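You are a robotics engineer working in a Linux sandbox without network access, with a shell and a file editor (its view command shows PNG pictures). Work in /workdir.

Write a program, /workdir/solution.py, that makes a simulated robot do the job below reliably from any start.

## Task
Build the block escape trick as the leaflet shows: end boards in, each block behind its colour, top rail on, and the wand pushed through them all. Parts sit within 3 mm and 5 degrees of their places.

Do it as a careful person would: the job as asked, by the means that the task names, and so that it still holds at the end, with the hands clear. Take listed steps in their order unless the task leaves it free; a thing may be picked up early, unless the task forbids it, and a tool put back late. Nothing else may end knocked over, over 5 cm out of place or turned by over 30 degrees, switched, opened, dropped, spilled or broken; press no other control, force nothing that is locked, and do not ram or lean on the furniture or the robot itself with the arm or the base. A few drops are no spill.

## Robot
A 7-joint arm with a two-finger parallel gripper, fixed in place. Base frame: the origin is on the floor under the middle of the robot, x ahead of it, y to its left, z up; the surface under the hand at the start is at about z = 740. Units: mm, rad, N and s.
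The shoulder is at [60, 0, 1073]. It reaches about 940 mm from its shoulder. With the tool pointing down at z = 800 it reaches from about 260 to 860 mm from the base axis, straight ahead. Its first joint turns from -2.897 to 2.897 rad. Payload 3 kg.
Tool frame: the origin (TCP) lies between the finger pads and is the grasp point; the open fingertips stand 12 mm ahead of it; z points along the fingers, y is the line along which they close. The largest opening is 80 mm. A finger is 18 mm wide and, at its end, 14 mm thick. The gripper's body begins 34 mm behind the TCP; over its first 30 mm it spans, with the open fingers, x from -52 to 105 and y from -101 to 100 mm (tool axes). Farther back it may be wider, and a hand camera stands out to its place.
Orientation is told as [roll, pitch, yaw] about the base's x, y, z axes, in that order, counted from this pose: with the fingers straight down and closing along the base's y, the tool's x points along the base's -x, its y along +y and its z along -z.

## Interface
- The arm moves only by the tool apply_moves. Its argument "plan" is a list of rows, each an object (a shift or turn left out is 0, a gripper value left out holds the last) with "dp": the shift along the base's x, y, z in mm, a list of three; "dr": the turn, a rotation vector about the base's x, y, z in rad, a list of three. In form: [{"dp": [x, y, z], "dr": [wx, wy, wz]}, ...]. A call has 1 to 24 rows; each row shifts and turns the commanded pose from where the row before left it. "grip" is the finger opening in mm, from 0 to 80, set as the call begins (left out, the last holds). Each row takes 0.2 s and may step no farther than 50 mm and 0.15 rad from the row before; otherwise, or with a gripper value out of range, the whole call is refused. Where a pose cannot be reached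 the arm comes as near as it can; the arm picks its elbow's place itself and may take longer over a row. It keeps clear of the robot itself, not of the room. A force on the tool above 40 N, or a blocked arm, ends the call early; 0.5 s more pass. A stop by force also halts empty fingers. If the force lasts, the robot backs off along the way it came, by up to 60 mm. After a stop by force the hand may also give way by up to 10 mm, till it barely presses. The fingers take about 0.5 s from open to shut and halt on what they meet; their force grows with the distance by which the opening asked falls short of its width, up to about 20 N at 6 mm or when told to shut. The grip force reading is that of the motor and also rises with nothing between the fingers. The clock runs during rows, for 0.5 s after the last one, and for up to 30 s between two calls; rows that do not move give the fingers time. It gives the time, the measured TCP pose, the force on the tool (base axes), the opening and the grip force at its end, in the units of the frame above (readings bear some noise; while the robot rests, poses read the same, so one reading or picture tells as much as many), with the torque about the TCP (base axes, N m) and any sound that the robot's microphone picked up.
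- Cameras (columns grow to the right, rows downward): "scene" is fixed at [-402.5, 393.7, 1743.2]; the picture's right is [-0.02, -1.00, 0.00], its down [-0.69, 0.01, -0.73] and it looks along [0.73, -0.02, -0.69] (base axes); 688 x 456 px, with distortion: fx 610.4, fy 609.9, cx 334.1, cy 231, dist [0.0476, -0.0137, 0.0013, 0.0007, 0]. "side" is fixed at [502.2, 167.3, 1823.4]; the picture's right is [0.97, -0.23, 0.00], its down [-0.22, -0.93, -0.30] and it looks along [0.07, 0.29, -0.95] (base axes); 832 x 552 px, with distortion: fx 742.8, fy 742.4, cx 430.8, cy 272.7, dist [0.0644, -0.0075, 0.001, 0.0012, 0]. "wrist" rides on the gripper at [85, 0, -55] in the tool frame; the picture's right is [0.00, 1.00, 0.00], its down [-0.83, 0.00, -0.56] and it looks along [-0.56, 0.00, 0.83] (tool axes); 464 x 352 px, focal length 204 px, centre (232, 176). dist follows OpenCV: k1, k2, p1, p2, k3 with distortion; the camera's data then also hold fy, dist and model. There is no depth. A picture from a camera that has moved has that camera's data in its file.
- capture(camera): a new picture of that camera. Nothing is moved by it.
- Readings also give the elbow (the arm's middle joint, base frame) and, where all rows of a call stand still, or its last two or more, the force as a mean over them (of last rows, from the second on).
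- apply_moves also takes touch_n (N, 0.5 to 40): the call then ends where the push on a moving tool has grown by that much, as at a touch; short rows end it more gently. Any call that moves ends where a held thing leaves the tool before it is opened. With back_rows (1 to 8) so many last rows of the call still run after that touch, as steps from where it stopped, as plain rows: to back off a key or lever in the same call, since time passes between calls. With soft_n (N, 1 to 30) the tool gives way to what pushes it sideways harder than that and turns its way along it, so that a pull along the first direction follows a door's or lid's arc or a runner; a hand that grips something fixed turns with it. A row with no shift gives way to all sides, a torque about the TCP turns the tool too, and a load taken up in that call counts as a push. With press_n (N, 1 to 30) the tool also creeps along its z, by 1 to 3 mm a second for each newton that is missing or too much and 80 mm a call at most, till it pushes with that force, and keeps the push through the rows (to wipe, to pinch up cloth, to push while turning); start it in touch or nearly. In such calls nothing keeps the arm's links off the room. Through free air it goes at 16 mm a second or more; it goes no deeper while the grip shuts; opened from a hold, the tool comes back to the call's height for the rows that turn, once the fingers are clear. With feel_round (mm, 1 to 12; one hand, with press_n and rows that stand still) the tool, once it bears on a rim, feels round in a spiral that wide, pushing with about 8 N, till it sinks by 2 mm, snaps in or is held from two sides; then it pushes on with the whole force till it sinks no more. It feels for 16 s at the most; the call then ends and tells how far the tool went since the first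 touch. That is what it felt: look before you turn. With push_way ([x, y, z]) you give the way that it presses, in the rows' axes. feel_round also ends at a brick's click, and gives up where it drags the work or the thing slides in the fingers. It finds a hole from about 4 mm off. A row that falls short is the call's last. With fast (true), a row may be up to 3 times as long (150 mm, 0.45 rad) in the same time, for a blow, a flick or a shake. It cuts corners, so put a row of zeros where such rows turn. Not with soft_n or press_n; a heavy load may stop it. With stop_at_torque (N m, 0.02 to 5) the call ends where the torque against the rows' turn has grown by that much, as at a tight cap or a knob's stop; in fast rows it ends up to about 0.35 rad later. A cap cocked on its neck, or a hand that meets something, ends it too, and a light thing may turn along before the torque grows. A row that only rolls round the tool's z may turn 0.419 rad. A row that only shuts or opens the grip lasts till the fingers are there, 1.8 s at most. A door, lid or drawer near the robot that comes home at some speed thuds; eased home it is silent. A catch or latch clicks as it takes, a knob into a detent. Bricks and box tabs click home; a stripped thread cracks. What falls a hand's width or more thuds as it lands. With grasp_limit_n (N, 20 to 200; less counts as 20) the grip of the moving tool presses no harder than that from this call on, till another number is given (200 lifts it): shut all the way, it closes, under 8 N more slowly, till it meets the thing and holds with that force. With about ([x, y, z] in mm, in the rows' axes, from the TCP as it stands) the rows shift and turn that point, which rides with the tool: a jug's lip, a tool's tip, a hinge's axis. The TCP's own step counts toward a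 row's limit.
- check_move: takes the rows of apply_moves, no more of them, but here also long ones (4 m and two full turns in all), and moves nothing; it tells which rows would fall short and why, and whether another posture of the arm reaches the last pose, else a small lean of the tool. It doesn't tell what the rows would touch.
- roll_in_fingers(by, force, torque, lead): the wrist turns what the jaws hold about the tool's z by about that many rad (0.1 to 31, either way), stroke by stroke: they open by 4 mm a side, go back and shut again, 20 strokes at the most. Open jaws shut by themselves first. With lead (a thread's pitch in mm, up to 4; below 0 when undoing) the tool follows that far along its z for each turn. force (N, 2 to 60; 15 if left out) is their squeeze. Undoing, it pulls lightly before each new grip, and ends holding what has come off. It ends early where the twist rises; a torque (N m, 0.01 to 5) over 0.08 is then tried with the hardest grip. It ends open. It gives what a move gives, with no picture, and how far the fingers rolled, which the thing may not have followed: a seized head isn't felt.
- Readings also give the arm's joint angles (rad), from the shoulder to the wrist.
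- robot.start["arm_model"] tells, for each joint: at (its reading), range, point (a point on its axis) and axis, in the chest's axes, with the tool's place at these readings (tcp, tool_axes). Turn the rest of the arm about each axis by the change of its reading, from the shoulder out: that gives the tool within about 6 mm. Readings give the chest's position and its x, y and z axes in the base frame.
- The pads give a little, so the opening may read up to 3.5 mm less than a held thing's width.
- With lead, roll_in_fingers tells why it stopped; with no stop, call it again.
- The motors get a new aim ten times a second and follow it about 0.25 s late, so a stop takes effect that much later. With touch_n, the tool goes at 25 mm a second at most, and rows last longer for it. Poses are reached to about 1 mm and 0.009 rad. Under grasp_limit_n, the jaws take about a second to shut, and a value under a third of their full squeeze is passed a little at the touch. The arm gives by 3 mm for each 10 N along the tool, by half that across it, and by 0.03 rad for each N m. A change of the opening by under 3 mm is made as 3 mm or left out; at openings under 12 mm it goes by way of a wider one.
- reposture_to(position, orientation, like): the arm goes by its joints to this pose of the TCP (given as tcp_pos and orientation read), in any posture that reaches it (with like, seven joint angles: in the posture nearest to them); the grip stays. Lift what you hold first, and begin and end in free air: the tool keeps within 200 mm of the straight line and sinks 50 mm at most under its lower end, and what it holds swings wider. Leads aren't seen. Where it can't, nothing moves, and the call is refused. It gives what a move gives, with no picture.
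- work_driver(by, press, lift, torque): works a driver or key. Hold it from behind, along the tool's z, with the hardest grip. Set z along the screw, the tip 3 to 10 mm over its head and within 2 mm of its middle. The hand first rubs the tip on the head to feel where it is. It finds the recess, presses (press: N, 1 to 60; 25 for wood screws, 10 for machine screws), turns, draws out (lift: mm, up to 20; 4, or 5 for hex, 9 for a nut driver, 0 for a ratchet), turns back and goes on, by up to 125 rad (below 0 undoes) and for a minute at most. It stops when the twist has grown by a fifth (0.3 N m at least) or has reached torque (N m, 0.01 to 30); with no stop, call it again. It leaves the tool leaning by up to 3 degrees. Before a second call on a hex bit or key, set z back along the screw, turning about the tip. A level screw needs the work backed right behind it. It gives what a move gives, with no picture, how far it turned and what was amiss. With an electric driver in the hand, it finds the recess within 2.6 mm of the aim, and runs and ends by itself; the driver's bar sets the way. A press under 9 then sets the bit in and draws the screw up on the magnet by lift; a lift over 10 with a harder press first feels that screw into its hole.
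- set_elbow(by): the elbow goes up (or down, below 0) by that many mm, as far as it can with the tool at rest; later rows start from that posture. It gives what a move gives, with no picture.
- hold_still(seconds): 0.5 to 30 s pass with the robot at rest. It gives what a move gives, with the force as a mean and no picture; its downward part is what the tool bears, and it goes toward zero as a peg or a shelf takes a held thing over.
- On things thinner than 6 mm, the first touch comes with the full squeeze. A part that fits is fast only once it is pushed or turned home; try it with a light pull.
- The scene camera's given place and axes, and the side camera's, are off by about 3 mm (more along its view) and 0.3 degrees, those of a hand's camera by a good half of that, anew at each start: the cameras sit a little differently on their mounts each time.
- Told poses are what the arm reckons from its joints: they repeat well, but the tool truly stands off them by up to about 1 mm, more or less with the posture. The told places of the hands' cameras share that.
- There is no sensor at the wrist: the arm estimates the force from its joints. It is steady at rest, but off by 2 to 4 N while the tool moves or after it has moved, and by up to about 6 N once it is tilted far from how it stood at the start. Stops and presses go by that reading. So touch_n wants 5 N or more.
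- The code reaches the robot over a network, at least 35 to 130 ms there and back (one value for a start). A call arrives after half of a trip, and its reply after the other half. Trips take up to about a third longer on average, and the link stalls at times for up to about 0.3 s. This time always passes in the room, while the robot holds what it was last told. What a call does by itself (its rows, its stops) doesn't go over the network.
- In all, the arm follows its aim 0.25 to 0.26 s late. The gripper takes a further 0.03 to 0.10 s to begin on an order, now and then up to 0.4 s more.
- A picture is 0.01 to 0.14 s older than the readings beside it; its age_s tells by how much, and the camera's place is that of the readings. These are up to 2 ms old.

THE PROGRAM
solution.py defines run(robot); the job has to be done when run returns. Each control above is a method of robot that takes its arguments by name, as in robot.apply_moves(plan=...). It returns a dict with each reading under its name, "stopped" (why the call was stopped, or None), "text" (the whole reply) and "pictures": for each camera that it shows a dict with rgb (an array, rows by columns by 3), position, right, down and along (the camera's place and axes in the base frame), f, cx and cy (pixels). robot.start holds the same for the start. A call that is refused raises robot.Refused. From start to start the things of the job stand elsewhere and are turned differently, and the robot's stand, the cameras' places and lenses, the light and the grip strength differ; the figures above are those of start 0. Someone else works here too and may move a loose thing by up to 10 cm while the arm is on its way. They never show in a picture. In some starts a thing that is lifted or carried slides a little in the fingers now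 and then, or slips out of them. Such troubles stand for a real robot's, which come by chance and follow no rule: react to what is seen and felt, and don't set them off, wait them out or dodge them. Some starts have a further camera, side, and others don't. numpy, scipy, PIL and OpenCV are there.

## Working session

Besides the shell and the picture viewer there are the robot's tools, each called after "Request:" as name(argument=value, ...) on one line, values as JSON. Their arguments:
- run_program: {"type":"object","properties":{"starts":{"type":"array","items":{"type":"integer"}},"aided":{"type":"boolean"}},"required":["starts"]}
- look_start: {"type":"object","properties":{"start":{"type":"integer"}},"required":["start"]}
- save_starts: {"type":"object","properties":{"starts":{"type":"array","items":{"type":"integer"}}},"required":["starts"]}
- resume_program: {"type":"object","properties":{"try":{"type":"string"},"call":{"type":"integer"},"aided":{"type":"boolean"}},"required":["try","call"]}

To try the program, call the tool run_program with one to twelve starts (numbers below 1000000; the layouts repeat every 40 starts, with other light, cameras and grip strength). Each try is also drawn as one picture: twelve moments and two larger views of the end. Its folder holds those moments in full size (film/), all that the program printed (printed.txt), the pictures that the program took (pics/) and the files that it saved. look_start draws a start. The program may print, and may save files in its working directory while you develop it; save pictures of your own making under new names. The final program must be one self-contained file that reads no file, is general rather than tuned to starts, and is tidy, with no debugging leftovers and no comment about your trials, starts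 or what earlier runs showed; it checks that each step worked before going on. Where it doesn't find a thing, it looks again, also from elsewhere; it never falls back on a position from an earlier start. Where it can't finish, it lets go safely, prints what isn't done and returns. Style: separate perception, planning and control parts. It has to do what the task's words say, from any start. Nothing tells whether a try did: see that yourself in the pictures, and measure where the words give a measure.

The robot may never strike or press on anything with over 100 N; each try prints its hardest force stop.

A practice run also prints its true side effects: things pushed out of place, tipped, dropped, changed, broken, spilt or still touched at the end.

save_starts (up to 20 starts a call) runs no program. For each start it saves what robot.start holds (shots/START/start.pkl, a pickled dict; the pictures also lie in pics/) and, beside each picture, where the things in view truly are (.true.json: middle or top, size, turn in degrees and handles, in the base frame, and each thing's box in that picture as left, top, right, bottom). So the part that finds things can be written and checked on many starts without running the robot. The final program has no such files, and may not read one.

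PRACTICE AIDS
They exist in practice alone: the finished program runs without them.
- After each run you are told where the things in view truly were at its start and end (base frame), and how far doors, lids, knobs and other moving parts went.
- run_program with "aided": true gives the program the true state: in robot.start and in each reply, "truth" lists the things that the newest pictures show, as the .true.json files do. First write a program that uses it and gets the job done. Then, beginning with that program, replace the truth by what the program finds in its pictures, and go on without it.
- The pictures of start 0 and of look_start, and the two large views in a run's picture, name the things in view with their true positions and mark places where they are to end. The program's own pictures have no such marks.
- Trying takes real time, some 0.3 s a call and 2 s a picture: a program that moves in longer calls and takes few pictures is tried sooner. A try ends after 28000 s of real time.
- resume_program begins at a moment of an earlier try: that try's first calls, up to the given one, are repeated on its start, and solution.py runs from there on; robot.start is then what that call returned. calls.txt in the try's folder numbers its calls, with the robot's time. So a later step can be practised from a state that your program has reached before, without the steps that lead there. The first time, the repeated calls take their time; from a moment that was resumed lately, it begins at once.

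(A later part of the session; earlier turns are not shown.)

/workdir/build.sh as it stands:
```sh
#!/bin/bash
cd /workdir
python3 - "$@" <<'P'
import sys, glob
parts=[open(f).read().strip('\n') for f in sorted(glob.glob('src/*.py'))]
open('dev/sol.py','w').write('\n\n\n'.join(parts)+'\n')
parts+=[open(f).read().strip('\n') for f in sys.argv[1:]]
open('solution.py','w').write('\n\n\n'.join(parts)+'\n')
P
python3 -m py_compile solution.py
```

```bash
cd /workdir; sed -n 300,560p src/40_control.py; cat dev/hook.py; cat dev/summ.py
```

```text
            view = self.look()
            if thing.seat:
                scene.track_plinth([view])
            if not scene.track(thing, [view]):
                thing.lose(thing.pose[:3, 3])
                raise Setback(f'the {thing.name} is not where it was')
            scene.refresh(scene.loose(thing), [view])
        raise Setback(f'the {thing.name} could not be made out well')

    def seize(self, thing, grasp, gap):
        tool = thing.pose @ grasp['pose']
        standoff = tool @ shift(z=-STANDOFF)
        self.move([standoff, tool @ shift(z=-30)], step=25.0, grip=float(gap))
        self.arm.feel(tool)
        if apart(self.arm.pose, tool)[0] < 3.0:
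            self.arm.grip(0)
            if self.arm.holds(grasp['width']):
                self.load = Load(thing, grasp)
                self.load.allow_for(inverse(tool) @ self.arm.pose)
                return
            self.arm.grip(gap)
        self.planner.failed.append(tool)
        self.arm.follow([standoff], step=15.0)
        raise Setback(f'the {thing.name} could not be gripped')

    def fetch(self, thing, direct):
        """Takes up a part; tells whether there was a grasp for it."""
        chosen = self.approach(thing, lambda part, hand: self.planner.grasp(part, hand, direct))
        if chosen:
            self.seize(thing, *chosen)
            thing.views = []
            raised = moved(self.arm.aim, LIFT * Z)
            self.move([moved(self.arm.aim, 15 * Z)], step=8.0)
            self.move([raised], step=15.0)
        return bool(chosen)

    # ---------------------------------------------------------------- setting down

    def present(self, places):
        """Brings the load in front of one of the places; returns it, and the tool's pose for letting go there."""
        thing, plinth_sought = self.load.thing, False
        for looks in range(6):
            thing.pose = self.load.pose(self.arm.pose)
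            chosen = self.planner.place(self.load, places)
            if chosen is None:
                return None
            place, goal = chosen
            hover = moved(goal, place.back * place.hover)
            distance, angle = apart(hover, self.arm.aim)
            if looks and distance < 15 and angle < 10 * DEG:
                return chosen
            self.travel(hover)
            view = self.look()
            self.sight_load(view)
            if place.anchor and (not self.scene.track_plinth([view]) or place.misses == 3) and not plinth_sought:
                self.hunt(self.scene.plinth)
                plinth_sought = True
        raise Setback(f'the {thing.name} does not keep still in the fingers')

    def lower(self, place, short):
        """Lowers the load till it rests; where it bears on a rim, presses it home or feels round for the opening."""
        arm = self.arm

        def push():
            arm.feel(moved(arm.aim, -place.back * (short() + 2.5)), step=GENTLY)

        push()
        for remedy in (push, lambda: arm.press([arm.aim] * 6), lambda: arm.press([arm.aim] * 2, feel_round=2)):
            if place.anchor and place.leeway * 0.7 < short() < place.entry + 4 and not self.has_slipped():
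                remedy()

    def thread(self, way):
        """Slides the wand in, unless the plinth goes along; it gives way too lightly to be felt, so that is watched."""
        arm, before, end = self.arm, self.look(self.load.solids()), moved(self.arm.aim, way)
        if arm.feel(moved(arm.aim, 35 * unit(way)), step=GENTLY):
            if not self.scene.is_shoved(before, self.look(self.load.solids())):
                arm.feel(end, step=GENTLY)

    def insert(self, place, goal):
        """Guides the load into its place, and makes sure that it went all the way."""
        arm, back, thing = self.arm, place.back, self.load.thing
        across = np.cross(back, place.pose[:3, 1]), place.pose[:3, 1]
        goal = moved(goal, np.dot(NUDGES[place.misses % len(NUDGES)], across))
        hover, mouth = moved(goal, back * place.hover), moved(goal, back * (place.entry + 3))

        def short():
            return (arm.pose - goal)[:3, 3] @ back

        self.move([hover])
        if arm.feel(mouth):
            if place.anchor:
                arm.settle(mouth, back, thing.shape.radius * 0.7)
            if place in self.scene.wand.places:
                self.thread(-back * short())
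            else:
                self.lower(place, short)
        if self.has_slipped():
            raise Setback(f'the {thing.name} slipped out')
        if short() > place.leeway:
            place.misses += 1
            self.load.misses += 1
            may_have_pushed = short() < place.entry - 10
            arm.follow([hover], step=12.0)
            if may_have_pushed:
                self.hunt(self.scene.plinth)
            raise Setback(f'the {thing.name} did not go in')

    def let_go(self, like):
        """Opens the fingers and backs off; the thing is taken to lie as it was held."""
        load, self.load = self.load, None
        load.thing.pose = load.thing.shape.nearest(load.pose(self.arm.pose), like)
        load.thing.views = []
        self.arm.grip(load.grasp['width'] + RELEASE)
        self.move([self.arm.aim @ shift(z=-back) for back in (8, 20, 40, STANDOFF)])

    def put_back(self):
        """Takes the load back to where it came from, lowers it till it touches, and lets go."""
        thing, origin = self.load.thing, self.load.origin
        self.travel(moved(origin, LIFT * Z))
        self.arm.feel(origin)
        self.let_go(thing.pose)
        thing.lose(thing.pose[:3, 3])

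    def confirm(self, part, place):
        """Looks whether a part that was felt to go in is in its place: from where the hand is, then from the sides."""
        scene, views = self.scene, [self.look()]
        offset = scene.wand_offset() if part is scene.wand else 0

        def presume():
            part.seat, part.pose, part.views = place, scene.in_holes(offset) if part is scene.wand else place.pose, []

        presume()
        scene.track_plinth(views)
        self.check([part], views)
        if part.seat is None:
            presume()
            self.inspect([part])

    def deliver(self, direct):
        """Sets the load in its place or, where that cannot be done with this grasp, on a spare place."""
        thing = self.load.thing
        chosen = self.present(thing.places) if direct and self.load.misses < 4 else None
        if chosen is None:
            spare = self.planner.spare_place(thing, self.load.grasp[None], 0)
            chosen = spare and self.present([spare[0]])
        if chosen is None:
            self.put_back()
            raise Setback(f'there is nowhere to set the {thing.name} down')
        place = chosen[0]
        self.insert(*chosen)
        self.let_go(place.pose)
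        if place.anchor:
            self.confirm(thing, place)
        else:
            Ground().settle(thing.shape, thing.pose[None])

    def drag(self, part, tool, way):
        """Draws a part along with the shut fingers pressed lightly on its top."""
        self.travel(moved(tool, STANDOFF * Z))
        self.arm.grip(0)
        depth = part.shape.solids.at(part.pose).corners()[:, 2].max() - part.pose[2, 3]
        part.lose(part.pose[:3, 3] + way)
        self.move([moved(tool, 15 * Z)], step=15.0)
        if not self.arm.feel(moved(tool, -(depth + 2) * Z), step=GENTLY):
            self.arm.press([moved(self.arm.aim, way)])
        self.move([moved(self.arm.aim, STANDOFF * Z)], step=20.0)

    def push_wand(self):
        """Takes the wand by its free end and pushes it farther in."""
        scene, wand = self.scene, self.scene.wand
        chosen = self.approach(wand, self.planner.stroke)
        if chosen is None:
            wand.lose(wand.pose[:3, 3])
            raise Setback('there is no way to take hold of the wand')
        grasp, gap, way = chosen
        self.seize(wand, grasp, gap)
        level = scene.levelled_wand() @ grasp['pose']
        self.arm.feel(level)
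        self.arm.feel(moved(level, way), step=GENTLY)
        self.let_go(wand.pose)
        wand.pose = scene.in_holes(scene.wand_offset())

    # ---------------------------------------------------------------- the steps of the job

    def is_done(self, part):
        return part.seat is not None and (part is not self.scene.wand or abs(self.scene.wand_offset()) < WAND_SLACK)

    def make_room(self, thing):
        """Sets aside a part that is in the thing's way or, where none can be gripped, draws one aside."""
        other = self.planner.hindrance(thing, self.arm.aim)
        if other and self.fetch(other, direct=False):
            return self.deliver(direct=False)
        chosen = self.planner.drag(thing, self.arm.aim)
        if chosen is None:
            thing.lose(thing.pose[:3, 3])
            raise Setback(f'there is no way to take hold of the {thing.name}')
        return self.drag(*chosen)

    def carry_on(self, thing):
        """Takes a part one move nearer to its place."""
        if self.load or self.fetch(thing, direct=True):
            self.deliver(direct=self.load.thing is thing)
        else:
            self.make_room(thing)

    def install(self, thing):
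        for _ in range(12):
            self.find_lost_parts()
            if self.is_done(thing):
                return
            if thing.seat:
                self.push_wand()
            else:
                self.carry_on(thing)
        raise Trouble(f'the {thing.name} could not be brought to its place')

    def assemble(self, steps, inspected):
        """Does the steps in their order, till a look from the sides shows the inspected parts in their places."""
        for _ in range(4):
            for step in steps:
                while waiting := [part for part in step if not self.is_done(part)]:
                    easy = (p for p in waiting if p.pose is not None and self.planner.grasp(p, self.arm.aim, indirect=False))
                    self.persist(self.install, next(easy, waiting[0]) if len(waiting) > 1 else waiting[0], tries=16)
            self.persist(self.inspect, inspected)
            if all(map(self.is_done, inspected)):
                return
        raise Trouble('the parts do not stay in their places')

    def build(self):
        scene = self.scene
        self.persist(self.survey)
        self.persist(self.calibrate)
        self.persist(self.find_parts)
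        steps = assign_places(scene)
        self.assemble(steps[:-2], scene.parts[:-2])
        self.assemble(steps, scene.parts[-2:])

    def give_up(self):
        """Sets down what the hand holds, where it came from or else right below, and lifts the hand clear."""
        with contextlib.suppress(Trouble):
            self.persist(lambda: self.load and self.put_back(), tries=2)
        with contextlib.suppress(Setback):
            if self.load:
                self.arm.feel(moved(self.arm.aim, (TABLE + 12 - self.arm.aim[2, 3]) * Z))
                self.let_go(self.load.thing.pose)
            self.recover()


def run(robot):
    builder = Builder(robot)
    try:
        builder.build()
    except (Trouble, np.linalg.LinAlgError) as trouble:
        builder.give_up()
        missing = [part.name for part in builder.scene.parts if not builder.is_done(part)]
        print(f'Not finished: {trouble}. Not in place: {", ".join(missing) or "none that is known"}.')
# ---- development hook: logs calls, views and estimates against the truth
import pickle, time, traceback, json
np.set_printoptions(precision=1, suppress=True, linewidth=200)
LOG = dict(views=[], events=[], calls=[])
STATE = dict(truth={}, clock=0.0, n=0, pic=0)
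NAMES = {'plinth': 'weighted plinth', 'wand': 'black wand', 'basket': 'washing basket', 'leaflet': 'block escape leaflet'}
LINES = []


def say(*a):
    LINES.append(' '.join(map(str, (f"[{STATE['clock']:.0f}s c{STATE['n']} p{STATE['pic']}]", *a))))


class Proxy:
    def __init__(self, robot):
        self.robot = robot

    def __getattr__(self, name):
        target = getattr(self.robot, name)
        if name in ('start', 'Refused'):
            return target

        def call(**k):
            r = target(**k)
            STATE['n'] += 1
            STATE['clock'] = r.get('clock', STATE['clock'])
            if name == 'capture':
                STATE['pic'] += 1
                STATE['raw'] = r['pictures']['wrist']
                STATE['truth'] = r.get('truth') or []
            else:
                STATE['reply'] = r
                LOG['calls'].append((STATE['n'], name, k, {q: v for q, v in r.items() if q not in ('pictures', 'truth')}))
                if (r['stopped'] and 'as was asked' not in str(r['stopped']) and 'it sank' not in str(r['stopped'])) or 'out of reach' in r['text']:
                    say('   STOP', r['stopped'], [l[:160] for l in r['text'].split('\n') if 'reach' in l], r['tcp_pos'], r['force'], r['finger_gap'], r['joint angles'])
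                heard = [l for l in r['text'].split('\n') if 'sound' in l or 'thud' in l]
                if heard:
                    say('   SOUND', heard)
            return r
        return call


def off_truth(thing):
    ts = [t for t in STATE['truth'] or [] if t['name'] == NAMES.get(thing.name, thing.name)]
    if not ts or thing.pose is None:
        return ''
    t = min(ts, key=lambda t: np.linalg.norm(np.array(t['centre']) - thing.pose[:3, 3]))
    return f"err {thing.pose[:3, 3] - t['centre']} {wrap(yaw_of(thing.pose) - t.get('yaw', 0) * DEG, np.pi) / DEG:.1f}" + (f" tilt{t['tilt']}" if t.get('tilt', 0) > 2 else '')


def rel(a, b):
    m, s = difference(np.eye(4), inverse(a) @ b)
    return f'{m} {s / DEG}'


def wrap_method(cls, name, after=None, before=None):
    inner = getattr(cls, name)

    def outer(self, *a, **k):
        ctx = before(self, *a, **k) if before else None
        try:
            r = inner(self, *a, **k)
        except Setback as e:
            if not getattr(e, 'told', False):
                say('SETBACK in', name, ':', e, STATE.get('feel') if name in ('insert', 'seize') else ''); e.told = True
            if name == 'insert':
                event('miss', self.load and self.load.thing, place=a[0].pose, goal=a[1], misses=a[0].misses - 1, at=STATE['felt'])
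            raise
        if after:
            after(self, r, ctx, *a, **k)
        return r
    setattr(cls, name, outer)


def event(kind, thing, **k):
    LOG['events'].append(dict(kind=kind, pic=STATE['pic'], call=STATE['n'], name=thing and thing.name, pose=thing and thing.pose is not None and thing.pose.copy(), **k))


def qual(sc, t, views):
    if t.pose is None:
        return ''
    s = Sighting(t.shape, t.pose, views, sc.blockers(t))
    return 'q%.0f/%.2f' % (s.gain, s.quality)


def after_look(b, v, ctx, *a):
    v.n = STATE['pic']
    LOG['views'].append(dict(n=v.n, call=STATE['n'], pic=STATE['raw'], tool=v.tool, gap=b.arm.gap, mount=b.scene.mount, cast=b.scene.cast, truth=STATE['truth'],
                             poses=[(t.name, None if t.pose is None else t.pose.copy(), t.seat is not None) for t in b.scene.furniture + b.scene.parts],
                             load=b.load and (b.load.thing.name, b.load.grasp['pose'].copy())))


def desc(T):
    p = polar(T); return 'r%.0f tw%.0f p%.0f ro%.0f' % (p[0], p[3] / DEG, p[4] / DEG, p[5] / DEG)


def after_feel(a, r, c, pose, step=5):
    if step<5 and not r: say('     touch', rel(pose, a.pose), STATE['reply']['force'])
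    STATE['feel'] = f"felt {rel(pose, a.pose)} {STATE['reply']['force']} gap {a.gap}"; STATE['felt'] = a.pose


wrap_method(Builder, 'look', after_look)
wrap_method(Arm, 'feel', after_feel)
wrap_method(Scene, 'locate', lambda sc, r, c, t, views, *a, **k: say('locate', t.name, r, t.pose[:3, 3] if r else '', qual(sc, t, views) if r else '', off_truth(t) if r else ''))
wrap_method(Scene, 'calibrate', lambda sc, r, c, views: say('calibrate', r, rel(np.eye(4), sc.mount), off_truth(sc.plinth)))
wrap_method(Scene, 'track', lambda sc, r, c, t, v: (event('track', t), say('  track', t.name, r, rel(c, t.pose), qual(sc, t, v), off_truth(t), ('SEAT ' + rel(t.seat.pose, t.shape.nearest(t.pose, t.seat.pose))) if t.seat and t.shape is not WAND else 'OFFSET %.1f' % sc.wand_offset() if t.seat else '')), lambda sc, t, v: t.pose)
wrap_method(Scene, 'track_held', lambda sc, r, c, t, v, doubted: (event('held', t), say('  held', t.name, r, rel(c, t.pose), qual(sc, t, [v]), off_truth(t))), lambda sc, t, v, doubted: t.pose)
wrap_method(Scene, 'track_plinth', lambda sc, r, c, v: (event('plinth', sc.plinth), say('  plinth', r, rel(c, sc.plinth.pose), 'q%.2f' % sc.sight_assembly(sc.assembly(), sc.plinth.pose, v).quality, off_truth(sc.plinth))), lambda sc, v: sc.plinth.pose)
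wrap_method(Builder, 'seize', lambda b, r, c, t, g, gap: say('SEIZE', t.name, f"w{g['width']:.0f} gap{gap:.0f} at", g['pose'][:3, 3], desc(b.arm.pose), 'read', b.arm.gap, 'off', rel(g['pose'], b.load.grasp['pose'])))
wrap_method(Builder, 'insert', lambda b, r, c, place, goal: (event('in', b.load.thing, place=place.pose, goal=goal, misses=place.misses, at=b.arm.pose, spare=not place.anchor), say('INSERT', desc(goal), 'spare' if not place.anchor else 'mouth ' + STATE.get('mouth', ''), 'end', rel(place.pose, b.load.thing.shape.nearest(b.load.pose(b.arm.pose), place.pose)), STATE['reply']['stopped'] and 'touch', STATE['reply']['force'])))
wrap_method(Arm, 'settle', lambda a, r, c, goal, back, lever: STATE.update(mouth=f"{c[0]} -> {rel(goal, a.pose)} n{STATE['n'] - c[1]}"), lambda a, goal, back, lever: (rel(goal, a.pose), STATE['n']))
wrap_method(Builder, 'hunt', None, lambda b, t: say('HUNT', t.name))
wrap_method(Builder, 'inspect', None, lambda b, t: say('INSPECT'))
wrap_method(Builder, 'push_wand', lambda b, r, c: say('PUSHED to %.1f' % b.scene.wand_offset(), STATE['feel']))
for _n in ('travel', 'move', 'approach', 'present', 'check', 'deliver', 'carry_on', 'calibrate'):
    wrap_method(Builder, _n)
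_run = run


def run(robot):
    t0 = time.process_time()
    try:
        _run(Proxy(robot))
        verdict(robot)
    except BaseException:
        say('CRASH', traceback.format_exc())
        raise
    finally:
        say('cpu', round(time.process_time() - t0))
        pickle.dump(LOG, open('log.pkl', 'wb'))
        open('hook.txt', 'w').write('\n'.join(LINES) + '\n')
wrap_method(Arm, 'press', lambda a, r, c, poses, **k: say('   EASE', k, (a.pose - c)[:3, 3], str(STATE['reply']['stopped'])[18:70]), lambda a, poses, **k: a.pose)
wrap_method(Arm, 'rebase', lambda a, r, c: c is not a.aim and say('   REBASE', rel(c, a.aim)), lambda a: a.aim)


def verdict(robot):
    T = robot.capture(camera='scene').get('truth') or []
    T += [t for t in STATE['truth'] if not any(t['name'] == u['name'] and np.linalg.norm(np.subtract(t['centre'], u['centre'])) < 5 for u in T)]
    P = [t for t in T if t['name'] == 'weighted plinth']
    if not P:
        return
    P = upright(*P[0]['centre'], P[0]['yaw'] * DEG)
    goal = {c + ' block': (x, 0, 26) for c, x in zip(['green', 'red', 'yellow', 'purple', 'orange', 'blue'], POCKET_X)}
    goal.update({'top rail': (0, 0, 52), 'black wand': (0, 0, 25), 'end board': (117.5, 0, 31)})
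    out = []
    for t in T:
        if t['name'] in goal:
            p = carry(inverse(P), t['centre'])
            d = p - np.array(goal[t['name']]) * ((np.sign(p[0]), 1, 1) if 'board' in t['name'] else 1)
            a = abs(wrap(t['yaw'] * DEG - yaw_of(P), np.pi)) / DEG
            out.append((np.linalg.norm(d), a, t['name'], d))
    w = [o for o in out if 'wand' in o[2]]
    say('VERDICT n', len(out), 'worst %.1f %s' % max((o[0], o[2]) for o in out), 'yaw %.0f' % max(o[1] for o in out), 'wand', w and w[0][3])



def after_shove(sc, r, c, before, after):
    event('shove', sc.plinth)
    say('   STAGE', 'SHOVED' if r else 'stayed', off_truth(sc.plinth), STATE['reply']['force'])


wrap_method(Scene, 'is_shoved', after_shove)
wrap_method(Arm, 'reposture', lambda a, r, c, angles: say('UNWOUND', np.array(c[0]), '->', np.array(a.joints), 'like', angles, rel(c[1], a.pose), STATE['reply']['text'][:300].replace('\n', ' | ')), lambda a, angles: (a.joints, a.pose))
import sys,glob,re
for d in sorted(glob.glob(f'/workdir/runs/{sys.argv[1]}*')):
    try: L=open(d+'/hook.txt').read().split('\n')
    except Exception: print(d,'no log'); continue
    print('==',d.split('/')[-1],L[-2], open(d+'/printed.txt').read().strip()[-200:])
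    for i,l in enumerate(L):
        if re.search(r'SETBACK|STOP|CRASH|False|spare|SOUND|Error|VERDICT|EASE|HUNT',l): print('  ',re.sub(r' +',' ',l)[:int(sys.argv[2]) if len(sys.argv)>2 else 170])
```

```bash
cd /workdir; ./build.sh dev/hook.py
```

```text
(no output)
```

Request:
run_program(starts=[212,213,254,215,216,217,218,219,220,221,222,263], aided=true)

```text
start 212: the program ran to its end; ended at 392 s after 216 calls; force stops 0; side effects: none; picture: runs/038_start212/film.png
truly, at the start (base frame, mm): weighted plinth middle [619.0, 261.0, 755.0], turned -46.0 degrees; green block middle [359.0, 578.0, 762.0], turned -41.0 degrees; red block middle [374.0, 488.0, 762.0], turned -30.0 degrees; yellow block middle [305.0, 617.0, 762.0], turned -120.0 degrees; purple block middle [267.0, 566.0, 762.0], turned -36.0 degrees; orange block middle [412.0, 539.0, 762.0], turned 54.0 degrees; blue block middle [321.0, 527.0, 762.0], turned 54.0 degrees; end board middle [366.0, 656.0, 774.0], turned -36.0 degrees; end board middle [430.0, 609.0, 774.0], turned -36.0 degrees; top rail middle [824.0, 288.0, 762.0], turned -42.0 degrees; black wand middle [790.0, 251.0, 762.0], turned -42.0 degrees; block tray middle [360.0, 580.0, 746.0], turned -36.0 degrees
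truly, at the end (base frame, mm): weighted plinth middle [619.0, 261.0, 755.0], turned -46.0 degrees; green block middle [557.0, 327.0, 781.0], turned -46.0 degrees; red block middle [582.0, 300.0, 781.0], turned -46.0 degrees; yellow block middle [607.0, 274.0, 781.0], turned 133.0 degrees; purple block middle [631.0, 248.0, 781.0], turned -46.0 degrees; orange block middle [656.0, 222.0, 781.0], turned -46.0 degrees; blue block middle [681.0, 196.0, 781.0], turned -46.0 degrees; end board middle [700.0, 176.0, 786.0], turned -46.0 degrees; end board middle [538.0, 346.0, 786.0], turned -46.0 degrees; top rail middle [618.0, 262.0, 807.0], turned -46.0 degrees; black wand middle [619.0, 262.0, 780.0], turned 134.0 degrees; block tray middle [360.0, 580.0, 746.0], turned -36.0 degrees; block escape leaflet middle [718.0, 619.0, 873.0], turned -45.0 degrees; wand tray middle [809.0, 272.0, 751.0], turned -42.0 degrees

start 213: the program ran to its end; ended at 359 s after 202 calls; force stops 0; side effects: none; picture: runs/038_start213/film.png
truly, at the start (base frame, mm): weighted plinth middle [388.0, 417.0, 755.0], turned -169.0 degrees; green block middle [274.0, 683.0, 762.0], turned -141.0 degrees; red block middle [294.0, 572.0, 762.0], turned -52.0 degrees; yellow block middle [231.0, 717.0, 762.0], turned -128.0 degrees; purple block middle [187.0, 671.0, 762.0], turned -44.0 degrees; orange block middle [326.0, 625.0, 762.0], turned 46.0 degrees; blue block middle [234.0, 625.0, 762.0], turned 46.0 degrees; end board middle [297.0, 747.0, 774.0], turned -44.0 degrees; end board middle [354.0, 691.0, 774.0], turned -44.0 degrees; top rail middle [757.0, 358.0, 762.0], turned -43.0 degrees; black wand middle [722.0, 321.0, 762.0], turned -43.0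 degrees
truly, at the end (base frame, mm): weighted plinth middle [388.0, 417.0, 755.0], turned -169.0 degrees; green block middle [476.0, 435.0, 781.0], turned -169.0 degrees; red block middle [441.0, 428.0, 781.0], turned 11.0 degrees; yellow block middle [406.0, 421.0, 781.0], turned -169.0 degrees; purple block middle [370.0, 414.0, 781.0], turned 11.0 degrees; orange block middle [335.0, 407.0, 781.0], turned 12.0 degrees; blue block middle [300.0, 400.0, 781.0], turned 11.0 degrees; end board middle [273.0, 395.0, 786.0], turned 11.0 degrees; end board middle [503.0, 440.0, 786.0], turned -169.0 degrees; top rail middle [388.0, 418.0, 807.0], turned 11.0 degrees; black wand middle [388.0, 418.0, 780.0], turned 11.0 degrees; block tray middle [280.0, 672.0, 746.0], turned -44.0 degrees

start 254: the program ran to its end; ended at 417 s after 234 calls; force stops 0; side effects: none; picture: runs/038_start254/film.png
truly, at the start (base frame, mm): weighted plinth middle [564.0, -81.0, 755.0], turned 5.0 degrees; green block middle [628.0, 173.0, 762.0], turned -99.0 degrees; red block middle [560.0, 111.0, 762.0], turned -88.0 degrees; yellow block middle [632.0, 239.0, 762.0], turned -178.0 degrees; purple block middle [568.0, 243.0, 762.0], turned -94.0 degrees; orange block middle [624.0, 107.0, 762.0], turned -4.0 degrees; blue block middle [564.0, 177.0, 762.0], turned -4.0 degrees; end board middle [697.0, 209.0, 774.0], turned -94.0 degrees; end board middle [692.0, 129.0, 774.0], turned -94.0 degrees; top rail middle [742.0, -390.0, 762.0], turned -90.0 degrees; black wand middle [692.0, -390.0, 762.0], turned -90.0 degrees; block tray middle [630.0, 173.0, 746.0], turned -94.0 degrees
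truly, at the end (base frame, mm): weighted plinth middle [564.0, -83.0, 755.0], turned 6.0 degrees; green block middle [475.0, -92.0, 781.0], turned -174.0 degrees; red block middle [510.0, -88.0, 781.0], turned -174.0 degrees; yellow block middle [547.0, -84.0, 781.0], turned -174.0 degrees; purple block middle [582.0, -81.0, 781.0], turned -174.0 degrees; orange block middle [617.0, -77.0, 781.0], turned 6.0 degrees; blue block middle [654.0, -74.0, 781.0], turned 5.0 degrees; end board middle [681.0, -72.0, 786.0], turned -175.0 degrees; end board middle [447.0, -94.0, 786.0], turned -174.0 degrees; top rail middle [565.0, -83.0, 807.0], turned 5.0 degrees; black wand middle [564.0, -83.0, 780.0], turned -174.0 degrees; block escape leaflet middle [897.0, -96.0, 873.0], turned -90.0 degrees; block tray middle [630.0, 173.0, 746.0], turned -93.0 degrees; wand tray middle [720.0, -390.0, 751.0], turned -90.0 degrees

start 215: the program ran to its end; ended at 411 s after 229 calls; force stops 0; side effects: none; picture: runs/038_start215/film.png
truly, at the start (base frame, mm): weighted plinth middle [477.0, 423.0, 755.0], turned 157.0 degrees; green block middle [327.0, 691.0, 762.0], turned -44.0 degrees; red block middle [339.0, 600.0, 762.0], turned -33.0 degrees; yellow block middle [276.0, 733.0, 762.0], turned -123.0 degrees; purple block middle [236.0, 683.0, 762.0], turned -39.0 degrees; orange block middle [364.0, 652.0, 762.0], turned 106.0 degrees; blue block middle [287.0, 641.0, 762.0], turned 51.0 degrees; end board middle [338.0, 769.0, 774.0], turned -39.0 degrees; end board middle [401.0, 719.0, 774.0], turned -39.0 degrees; top rail middle [799.0, 390.0, 762.0], turned -47.0 degrees; black wand middle [763.0, 355.0, 762.0], turned -47.0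 degrees; block tray middle [329.0, 693.0, 746.0], turned -39.0 degrees
truly, at the end (base frame, mm): weighted plinth middle [477.0, 423.0, 755.0], turned 157.0 degrees; green block middle [561.0, 387.0, 781.0], turned -24.0 degrees; red block middle [527.0, 402.0, 781.0], turned -24.0 degrees; yellow block middle [494.0, 416.0, 781.0], turned 157.0 degrees; purple block middle [461.0, 430.0, 781.0], turned -23.0 degrees; orange block middle [428.0, 444.0, 781.0], turned 157.0 degrees; blue block middle [395.0, 458.0, 781.0], turned -23.0 degrees; end board middle [585.0, 377.0, 786.0], turned -23.0 degrees; end board middle [370.0, 469.0, 786.0], turned -23.0 degrees; top rail middle [478.0, 422.0, 807.0], turned -23.0 degrees; black wand middle [479.0, 423.0, 780.0], turned -23.0 degrees; wand tray middle [783.0, 375.0, 751.0], turned -47.0 degrees; block escape leaflet middle [682.0, 725.0, 873.0], turned -45.0 degrees

start 216: the program ran to its end; ended at 409 s after 225 calls; force stops 0; side effects: none; picture: runs/038_start216/film.png
truly, at the start (base frame, mm): weighted plinth middle [565.0, 107.0, 755.0], turned 156.0 degrees; green block middle [609.0, 347.0, 762.0], turned -93.0 degrees; red block middle [562.0, 265.0, 762.0], turned -64.0 degrees; yellow block middle [606.0, 413.0, 762.0], turned -172.0 degrees; purple block middle [542.0, 411.0, 762.0], turned -88.0 degrees; orange block middle [612.0, 282.0, 762.0], turned 2.0 degrees; blue block middle [545.0, 345.0, 762.0], turned 2.0 degrees; end board middle [674.0, 390.0, 774.0], turned -88.0 degrees; end board middle [677.0, 310.0, 774.0], turned -88.0 degrees; top rail middle [739.0, -208.0, 762.0], turned -91.0 degrees; black wand middle [689.0, -208.0, 762.0], turned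 -91.0 degrees
truly, at the end (base frame, mm): weighted plinth middle [564.0, 108.0, 755.0], turned 156.0 degrees; green block middle [646.0, 71.0, 781.0], turned 156.0 degrees; red block middle [613.0, 86.0, 781.0], turned -24.0 degrees; yellow block middle [581.0, 100.0, 781.0], turned 156.0 degrees; purple block middle [548.0, 115.0, 781.0], turned 156.0 degrees; orange block middle [515.0, 130.0, 781.0], turned -25.0 degrees; blue block middle [482.0, 146.0, 781.0], turned -25.0 degrees; end board middle [458.0, 157.0, 786.0], turned -24.0 degrees; end board middle [671.0, 60.0, 786.0], turned -24.0 degrees; top rail middle [565.0, 108.0, 807.0], turned -24.0 degrees; black wand middle [564.0, 109.0, 780.0], turned -25.0 degrees; block escape leaflet middle [895.0, 130.0, 873.0], turned -90.0 degrees; wand tray middle [717.0, -208.0, 751.0], turned -91.0 degrees; block tray middle [611.0, 348.0, 746.0], turned -88.0 degrees

start 217: the program ran to its end; ended at 381 s after 215 calls; force stops 0; side effects: none; picture: runs/038_start217/film.png
truly, at the start (base frame, mm): weighted plinth middle [608.0, 73.0, 755.0], turned -9.0 degrees; green block middle [630.0, 358.0, 762.0], turned -109.0 degrees; red block middle [552.0, 309.0, 762.0], turned -98.0 degrees; yellow block middle [646.0, 422.0, 762.0], turned 172.0 degrees; purple block middle [584.0, 437.0, 762.0], turned -104.0 degrees; orange block middle [615.0, 294.0, 762.0], turned -14.0 degrees; blue block middle [568.0, 353.0, 762.0], turned 81.0 degrees; end board middle [705.0, 381.0, 774.0], turned -104.0 degrees; end board middle [686.0, 303.0, 774.0], turned -104.0 degrees; top rail middle [787.0, -262.0, 762.0], turned -88.0 degrees; black wand middle [737.0, -263.0, 762.0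], turned -88.0 degrees; block tray middle [632.0, 357.0, 746.0], turned -104.0 degrees
truly, at the end (base frame, mm): weighted plinth middle [608.0, 73.0, 755.0], turned -9.0 degrees; green block middle [519.0, 87.0, 781.0], turned 171.0 degrees; red block middle [555.0, 82.0, 781.0], turned 171.0 degrees; yellow block middle [590.0, 76.0, 781.0], turned 171.0 degrees; purple block middle [626.0, 70.0, 781.0], turned 171.0 degrees; orange block middle [661.0, 64.0, 781.0], turned -9.0 degrees; blue block middle [697.0, 59.0, 781.0], turned -9.0 degrees; end board middle [492.0, 92.0, 786.0], turned 171.0 degrees; end board middle [724.0, 54.0, 786.0], turned 171.0 degrees; top rail middle [607.0, 73.0, 807.0], turned -9.0 degrees; black wand middle [609.0, 73.0, 780.0], turned -9.0 degrees; block escape leaflet middle [883.0, 175.0, 873.0], turned -91.0 degrees; block tray middle [632.0, 357.0, 746.0], turned -104.0 degrees; wand tray middle [765.0, -262.0, 751.0], turned -88.0 degrees

start 218: the program ran to its end; ended at 434 s after 253 calls; force stops 0; side effects: none; picture: runs/038_start218/film.png
truly, at the start (base frame, mm): weighted plinth middle [526.0, 3.0, 755.0], turned -101.0 degrees; green block middle [619.0, 350.0, 762.0], turned -88.0 degrees; red block middle [560.0, 291.0, 762.0], turned 52.0 degrees; yellow block middle [611.0, 426.0, 762.0], turned -88.0 degrees; purple block middle [547.0, 407.0, 762.0], turned -83.0 degrees; orange block middle [627.0, 284.0, 762.0], turned 7.0 degrees; blue block middle [556.0, 342.0, 762.0], turned 7.0 degrees; end board middle [681.0, 398.0, 774.0], turned -83.0 degrees; end board middle [690.0, 318.0, 774.0], turned -83.0 degrees; top rail middle [742.0, -190.0, 762.0], turned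 -90.0 degrees; black wand middle [692.0, -190.0, 762.0], turned -90.0 degrees; block tray middle [621.0, 350.0, 746.0], turned -83.0 degrees
truly, at the end (base frame, mm): weighted plinth middle [526.0, 3.0, 755.0], turned -101.0 degrees; green block middle [542.0, 92.0, 781.0], turned -100.0 degrees; red block middle [536.0, 57.0, 781.0], turned 79.0 degrees; yellow block middle [529.0, 21.0, 781.0], turned -100.0 degrees; purple block middle [522.0, -15.0, 781.0], turned -101.0 degrees; orange block middle [516.0, -50.0, 781.0], turned -101.0 degrees; blue block middle [509.0, -85.0, 781.0], turned -101.0 degrees; end board middle [504.0, -112.0, 786.0], turned -101.0 degrees; end board middle [547.0, 119.0, 786.0], turned -100.0 degrees; top rail middle [526.0, 4.0, 807.0], turned -100.0 degrees; black wand middle [525.0, 3.0, 780.0], turned -101.0 degrees; block tray middle [621.0, 350.0, 746.0], turned -83.0 degrees; block escape leaflet middle [895.0, 130.0, 873.0], turned -90.0 degrees; wand tray middle [720.0, -190.0, 751.0], turned -90.0 degrees

start 219: the program ran to its end; ended at 640 s after 342 calls; force stops 0; side effects: none; picture: runs/038_start219/film.png
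truly, at the start (base frame, mm): weighted plinth middle [376.0, 480.0, 755.0], turned 19.0 degrees; green block middle [265.0, 712.0, 762.0], turned -53.0 degrees; red block middle [261.0, 620.0, 762.0], turned -42.0 degrees; yellow block middle [221.0, 761.0, 762.0], turned -132.0 degrees; purple block middle [173.0, 718.0, 762.0], turned -48.0 degrees; orange block middle [303.0, 675.0, 762.0], turned 122.0 degrees; blue block middle [217.0, 669.0, 762.0], turned 42.0 degrees; end board middle [288.0, 786.0, 774.0], turned -48.0 degrees; end board middle [342.0, 726.0, 774.0], turned -48.0 degrees; top rail middle [729.0, 385.0, 762.0], turned -48.0 degrees; black wand middle [691.0, 351.0, 762.0], turned -48.0 degrees; wand tray middle [712.0, 370.0, 751.0], turned -48.0 degrees
truly, at the end (base frame, mm): weighted plinth middle [375.0, 480.0, 755.0], turned 19.0 degrees; green block middle [290.0, 450.0, 781.0], turned -160.0 degrees; red block middle [324.0, 462.0, 781.0], turned 19.0 degrees; yellow block middle [358.0, 474.0, 781.0], turned -160.0 degrees; purple block middle [392.0, 486.0, 781.0], turned -160.0 degrees; orange block middle [426.0, 498.0, 781.0], turned 19.0 degrees; blue block middle [460.0, 510.0, 781.0], turned 19.0 degrees; end board middle [486.0, 519.0, 786.0], turned -161.0 degrees; end board middle [265.0, 441.0, 786.0], turned -161.0 degrees; top rail middle [375.0, 480.0, 807.0], turned 19.0 degrees; black wand middle [375.0, 479.0, 780.0], turned 19.0 degrees; block tray middle [264.0, 716.0, 746.0], turned -49.0 degrees

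start 220: the program ran to its end; ended at 397 s after 232 calls; force stops 0; side effects: none; picture: runs/038_start220/film.png
truly, at the start (base frame, mm): weighted plinth middle [440.0, 465.0, 755.0], turned 15.0 degrees; green block middle [301.0, 698.0, 762.0], turned -50.0 degrees; red block middle [302.0, 607.0, 762.0], turned -39.0 degrees; yellow block middle [255.0, 745.0, 762.0], turned -129.0 degrees; purple block middle [209.0, 700.0, 762.0], turned -45.0 degrees; orange block middle [348.0, 652.0, 762.0], turned 45.0 degrees; blue block middle [256.0, 653.0, 762.0], turned 45.0 degrees; end board middle [321.0, 774.0, 774.0], turned -45.0 degrees; end board middle [377.0, 717.0, 774.0], turned -45.0 degrees; top rail middle [800.0, 390.0, 762.0], turned -45.0 degrees; black wand middle [765.0, 355.0, 762.0], turned -45.0 degrees
truly, at the end (base frame, mm): weighted plinth middle [440.0, 461.0, 755.0], turned 14.0 degrees; green block middle [353.0, 439.0, 781.0], turned 14.0 degrees; red block middle [388.0, 448.0, 781.0], turned 14.0 degrees; yellow block middle [423.0, 457.0, 781.0], turned -166.0 degrees; purple block middle [458.0, 466.0, 781.0], turned 14.0 degrees; orange block middle [492.0, 475.0, 781.0], turned 15.0 degrees; blue block middle [528.0, 484.0, 781.0], turned 14.0 degrees; end board middle [327.0, 432.0, 786.0], turned 14.0 degrees; end board middle [554.0, 491.0, 786.0], turned -166.0 degrees; top rail middle [440.0, 462.0, 807.0], turned 14.0 degrees; black wand middle [441.0, 461.0, 780.0], turned 14.0 degrees; block escape leaflet middle [731.0, 672.0, 873.0], turned -45.0 degrees; wand tray middle [785.0, 375.0, 751.0], turned -45.0 degrees; block tray middle [303.0, 700.0, 746.0], turned -45.0 degrees

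start 221: the program ran to its end; ended at 562 s after 314 calls; force stops 0; side effects: none; picture: runs/038_start221/film.png
truly, at the start (base frame, mm): weighted plinth middle [364.0, 485.0, 755.0], turned -45.0 degrees; green block middle [206.0, 727.0, 762.0], turned -55.0 degrees; red block middle [199.0, 635.0, 762.0], turned -44.0 degrees; yellow block middle [163.0, 778.0, 762.0], turned -134.0 degrees; purple block middle [114.0, 737.0, 762.0], turned -50.0 degrees; orange block middle [266.0, 677.0, 762.0], turned 49.0 degrees; blue block middle [156.0, 686.0, 762.0], turned 40.0 degrees; end board middle [231.0, 801.0, 774.0], turned -50.0 degrees; end board middle [283.0, 740.0, 774.0], turned -50.0 degrees; top rail middle [694.0, 426.0, 762.0], turned -45.0 degrees; black wand middle [659.0, 390.0, 762.0], turned -45.0 degrees
truly, at the end (base frame, mm): weighted plinth middle [364.0, 485.0, 755.0], turned -45.0 degrees; green block middle [300.0, 548.0, 781.0], turned -45.0 degrees; red block middle [325.0, 523.0, 781.0], turned -45.0 degrees; yellow block middle [351.0, 498.0, 781.0], turned 135.0 degrees; purple block middle [376.0, 472.0, 781.0], turned -45.0 degrees; orange block middle [402.0, 447.0, 781.0], turned -45.0 degrees; blue block middle [428.0, 422.0, 781.0], turned -45.0 degrees; end board middle [447.0, 402.0, 786.0], turned -45.0 degrees; end board middle [280.0, 567.0, 786.0], turned -44.0 degrees; top rail middle [364.0, 485.0, 807.0], turned -45.0 degrees; black wand middle [363.0, 485.0, 780.0], turned 135.0 degrees; block tray middle [207.0, 728.0, 746.0], turned -50.0 degrees; block escape leaflet middle [576.0, 760.0, 873.0], turned -45.0 degrees; red t-shirt middle [48.0, 934.0, 790.0], its own corners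 (two of the hem, then the upper outer ends) [[87.0, 834.0, 746.0], [78.0, 869.0, 745.0], [145.0, 893.0, 774.0], [134.0, 883.0, 748.0]], the middle of its top edge [22.0, 990.0, 823.0], 12% lying open; washing basket middle [49.0, 940.0, 782.0], turned -135.0 degrees

start 222: the program ran to its end; ended at 684 s after 309 calls; force stops 0; side effects: none; picture: runs/038_start222/film.png
truly, at the start (base frame, mm): weighted plinth middle [620.0, 297.0, 755.0], turned -36.0 degrees; green block middle [396.0, 638.0, 762.0], turned -54.0 degrees; red block middle [391.0, 546.0, 762.0], turned -43.0 degrees; yellow block middle [352.0, 687.0, 762.0], turned -133.0 degrees; purple block middle [311.0, 642.0, 762.0], turned 86.0 degrees; orange block middle [439.0, 588.0, 762.0], turned 41.0 degrees; blue block middle [348.0, 595.0, 762.0], turned 41.0 degrees; end board middle [419.0, 712.0, 774.0], turned -49.0 degrees; end board middle [472.0, 652.0, 774.0], turned -49.0 degrees; top rail middle [889.0, 292.0, 762.0], turned -48.0 degrees; black wand middle [852.0, 259.0, 762.0], turned -48.0 degrees; block tray middle [397.0, 639.0, 746.0], turned -49.0 degrees
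truly, at the end (base frame, mm): weighted plinth middle [620.0, 298.0, 755.0], turned -36.0 degrees; green block middle [547.0, 350.0, 781.0], turned -35.0 degrees; red block middle [577.0, 329.0, 781.0], turned -36.0 degrees; yellow block middle [606.0, 308.0, 781.0], turned 144.0 degrees; purple block middle [635.0, 287.0, 781.0], turned -36.0 degrees; orange block middle [664.0, 266.0, 781.0], turned -36.0 degrees; blue block middle [693.0, 245.0, 781.0], turned -36.0 degrees; end board middle [525.0, 366.0, 786.0], turned -36.0 degrees; end board middle [715.0, 229.0, 786.0], turned -36.0 degrees; top rail middle [620.0, 298.0, 807.0], turned 144.0 degrees; black wand middle [620.0, 297.0, 780.0], turned 144.0 degrees; wand tray middle [872.0, 278.0, 751.0], turned -48.0 degrees

start 263: the program ran to its end; ended at 522 s after 314 calls; force stops 0; side effects: none; picture: runs/038_start263/film.png
truly, at the start (base frame, mm): weighted plinth middle [406.0, 429.0, 755.0], turned -130.0 degrees; green block middle [244.0, 702.0, 762.0], turned -44.0 degrees; red block middle [239.0, 601.0, 762.0], turned -42.0 degrees; yellow block middle [193.0, 744.0, 762.0], turned -123.0 degrees; purple block middle [152.0, 695.0, 762.0], turned -39.0 degrees; orange block middle [285.0, 671.0, 762.0], turned 163.0 degrees; blue block middle [203.0, 653.0, 762.0], turned 51.0 degrees; end board middle [255.0, 780.0, 774.0], turned -39.0 degrees; end board middle [317.0, 729.0, 774.0], turned -39.0 degrees; top rail middle [730.0, 390.0, 762.0], turned -45.0 degrees; black wand middle [694.0, 355.0, 762.0], turned -45.0 degrees; block tray middle [245.0, 704.0, 746.0], turned -39.0 degrees
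truly, at the end (base frame, mm): weighted plinth middle [406.0, 429.0, 755.0], turned -130.0 degrees; green block middle [464.0, 498.0, 781.0], turned -130.0 degrees; red block middle [441.0, 470.0, 781.0], turned -130.0 degrees; yellow block middle [418.0, 443.0, 781.0], turned -130.0 degrees; purple block middle [395.0, 415.0, 781.0], turned -130.0 degrees; orange block middle [371.0, 387.0, 781.0], turned -130.0 degrees; blue block middle [349.0, 360.0, 781.0], turned 50.0 degrees; end board middle [481.0, 518.0, 786.0], turned -130.0 degrees; end board middle [331.0, 339.0, 786.0], turned -130.0 degrees; top rail middle [406.0, 428.0, 807.0], turned 50.0 degrees; black wand middle [407.0, 428.0, 780.0], turned -130.0 degrees; block escape leaflet middle [614.0, 727.0, 873.0], turned -43.0 degrees; wand tray middle [714.0, 375.0, 751.0], turned -45.0 degrees; block tray middle [245.0, 704.0, 746.0], turned -39.0 degrees
```

```bash
cd /workdir; python3 dev/summ.py 038 150 | grep -v "SOUND\|SETBACK in move\|EASE"
```

```text
== 038_start212 [391s c215 p50] cpu 55 
   [391s c215 p50] VERDICT n 10 worst 1.4 top rail yaw 1 wand [-0.7 0.7 0. ]
== 038_start213 [358s c201 p47] cpu 51 
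   [68s c23 p11] locate green block False 
   [358s c201 p47] VERDICT n 10 worst 1.0 top rail yaw 1 wand [-0.2 -1. 0. ]
== 038_start215 [410s c228 p51] cpu 55 
   [192s c106 p26] STOP stopped in row 3: the held thing left the tool; the commanded pose is now the measured one [] [288.5, 642.0, 812.9] [-0.3, 1.3, -
   [197s c110 p26] HUNT blue block
   [410s c228 p51] VERDICT n 10 worst 2.0 black wand yaw 1 wand [-1.8 -0.8 0. ]
== 038_start216 [408s c224 p54] cpu 55 
   [159s c76 p20] SETBACK in seize : the red block could not be gripped felt [ 0.5 -0.8 -19.2] [0.1 0.1 0.3] [-0.5, 0.4, 3.0] gap 37.8
   [188s c94 p24] track green block False [0. 0. 0.] [ 0. -0. 0.] q-42/-0.30 err [-10. -54.4 -0.3] 4.5 
   [188s c94 p24] SETBACK in approach : the green block is not where it was 
   [188s c94 p24] HUNT green block
   [348s c193 p47] STOP None ["out of reach, approached as far as the arm can: row 1 (row 1: the arm would meet the robot's body; short by 9.0 mm and 0.0
   [351s c195 p47] STOP None ["out of reach, approached as far as the arm can: row 4 (row 4: the arm would meet the robot's body; short by 28.0 mm and 0.
   [408s c224 p54] VERDICT n 10 worst 1.8 end board yaw 1 wand [ 0.4 -0.9 0. ]
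== 038_start217 [379s c214 p48] cpu 53 
   [98s c41 p14] locate green block False 
   [144s c71 p20] locate blue block False 
   [379s c214 p48] VERDICT n 10 worst 1.0 top rail yaw 0 wand [1. 0.2 0. ]
== 038_start218 [433s c252 p55] cpu 62 
   [125s c62 p17] STOP stopped in row 5: the held thing left the tool; the commanded pose is now the measured one [] [576.6, 337.5, 865.5] [0.3, 1.0, -0.
   [129s c65 p17] HUNT yellow block
   [159s c83 p22] INSERT r509 tw61 p-0 ro-0 spare end [ 0.1 0.2 -0.5] [-0. -0. 0.] touch [0.3, -1.3, 0.5]
   [183s c97 p24] INSERT r542 tw127 p55 ro0 spare end [ 0.1 -0.1 -0.6] [0.2 0.1 0.1] None [-0.3, -0.4, 3.9]
   [433s c252 p55] VERDICT n 10 worst 1.6 end board yaw 1 wand [ 0.2 -1. 0. ]
== 038_start219 [638s c341 p80] cpu 118 
   [103s c46 p14] STOP stopped in row 10: the held thing left the tool; the commanded pose is now the measured one [] [290.4, 524.6, 864.7] [2.1, -3.0, -
   [107s c49 p14] HUNT end board
   [136s c61 p17] HUNT end board
   [166s c73 p20] HUNT end board
   [195s c85 p23] HUNT end board
   [236s c103 p28] INSERT r571 tw27 p-0 ro-0 spare end [ 0.4 -0.5 -1.2] [-0. -0.2 -0.3] touch [1.9, -1.5, -0.5]
   [338s c164 p38] STOP stopped in row 3: the held thing left the tool; the commanded pose is now the measured one [] [262.5, 714.8, 813.2] [2.7, -3.8, -
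   [343s c168 p38] HUNT green block
   [395s c198 p47] track blue block False [0. 0. 0.] [-0. -0. 0.] q-47/-0.34 err [-20.4 -54.1 0.5] 0.0 
   [395s c198 p47] SETBACK in approach : the blue block is not where it was 
   [395s c198 p47] HUNT blue block
   [425s c216 p52] INSERT r615 tw57 p0 ro-0 spare end [ 0.1 -0.2 -0.5] [ 0. -0.4 0. ] touch [2.3, 0.1, -2.5]
   [638s c341 p80] VERDICT n 10 worst 1.3 end board yaw 1 wand [-0.3 -0.9 0. ]
== 038_start220 [396s c231 p51] cpu 53 
   [144s c76 p20] STOP stopped in row 4: the held thing left the tool; the commanded pose is now the measured one [] [326.8, 572.7, 864.8] [-0.8, -0.3, 1
   [147s c79 p20] HUNT red block
   [396s c231 p51] VERDICT n 10 worst 1.6 end board yaw 1 wand [ 1. -0.2 0. ]
== 038_start221 [561s c313 p67] cpu 87 
   [100s c46 p14] STOP stopped in row 5: the held thing left the tool; the commanded pose is now the measured one [] [281.2, 750.8, 864.9] [-0.7, -0.3, 0
   [103s c49 p14] HUNT end board
   [138s c61 p17] HUNT yellow block
   [172s c80 p22] INSERT r616 tw-93 p35 ro-0 spare end [ 0. -0. 0.2] [ 0.2 -0. -0.3] touch [-0.8, -0.9, 0.7]
   [202s c98 p25] plinth False [-0. -0.1 0.1] [ 0. -0. -0.] q-0.04 err [ 0. -0.4 0. ] 0.5
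   [228s c112 p28] INSERT r528 tw55 p-0 ro0 spare end [-0.2 0.2 -0.2] [ 0.2 0.3 -0.1] None [-0.2, -1.6, 5.0]
   [252s c126 p30] INSERT r617 tw156 p-0 ro0 spare end [ 0.3 -0. -0.1] [ 0.1 -0.2 -0.3] touch [0.2, -1.0, -0.6]
   [276s c140 p32] INSERT r671 tw52 p-1 ro0 spare end [-0.1 0.3 0. ] [0.2 0.1 0.1] None [0.0, -2.0, 3.9]
   [324s c167 p36] STOP stopped in row 1: the held thing left the tool; the commanded pose is now the measured one [] [119.8, 525.4, 810.3] [-0.2, 0.4, 0
   [329s c171 p36] HUNT red block
   [561s c313 p67] VERDICT n 10 worst 1.4 end board yaw 1 wand [-0.7 -0.7 0. ]
== 038_start222 [683s c308 p70] cpu 222 
   [281s c163 p39] INSERT r547 tw113 p-20 ro-0 spare end [-0.3 -0.2 -0.3] [-0. 0. -0.1] None [0.6, -0.1, 5.7]
   [341s c193 p45] STOP stopped in row 3: the held thing left the tool; the commanded pose is now the measured one [] [813.5, 371.5, 813.9] [1.6, -2.1, 0
   [346s c197 p45] HUNT top rail
   [402s c211 p48] HUNT top rail
   [535s c233 p54] INSERT r531 tw134 p-0 ro-0 spare end [ 0.1 -1. -0.1] [-0.1 0.2 0.1] touch [-1.2, -0.2, 0.8]
   [560s c244 p55] STOP stopped in row 13: the held thing left the tool; the commanded pose is now the measured one [] [814.4, 186.7, 864.9] [0.8, 1.3, -
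   [564s c247 p55] HUNT top rail
   [683s c308 p70] VERDICT n 10 worst 1.1 end board yaw 1 wand [ 0.6 -0.8 0. ]
== 038_start254 [416s c233 p50] cpu 53 
   [305s c171 p38] SETBACK in insert : the top rail did not go in felt [ -0.2 -0.2 -15.9] [0.1 0. 0. ] [-2.0, 0.1, 1.5] gap 37.8
   [416s c233 p50] VERDICT n 10 worst 1.3 end board yaw 1 wand [0. 0. 0.]
== 038_start263 [521s c313 p74] cpu 71 
   [239s c137 p32] STOP stopped in row 6: the held thing left the tool; the commanded pose is now the measured one [] [248.6, 622.3, 864.7] [-0.5, 1.1, -
   [243s c140 p32] HUNT purple block
   [341s c204 p48] HUNT plinth
   [341s c204 p48] SETBACK in travel : there is no clear way 
   [356s c216 p51] HUNT plinth
   [356s c216 p51] SETBACK in travel : there is no clear way 
   [369s c226 p54] HUNT plinth
   [369s c226 p54] SETBACK in travel : there is no clear way 
   [373s c229 p55] HUNT plinth
   [373s c229 p55] SETBACK in travel : there is no clear way 
   [377s c232 p56] HUNT plinth
   [400s c246 p61] HUNT plinth
   [408s c250 p63] SETBACK in insert : the wand did not go in felt [0.1 0.2 0.4] [-0. -0.1 0.2] [-1.2, 0.1, -0.2] gap 10.8
   [412s c252 p63] STOP None ['out of reach, approached as far as the arm can: row 1'] [507.7, 318.8, 1099.7] [-1.1, 1.4, -2.1] 10.8 [2.149, -0.19, -1.46
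   [428s c258 p64] INSERT r560 tw72 p-1 ro0 spare end [-0.4 0.5 -1.9] [-0.3 -0.1 -0.1] None [-0.1, 0.4, -0.3]
   [521s c313 p74] VERDICT n 10 worst 1.4 black wand yaw 0 wand [0.1 1.4 0. ]
```

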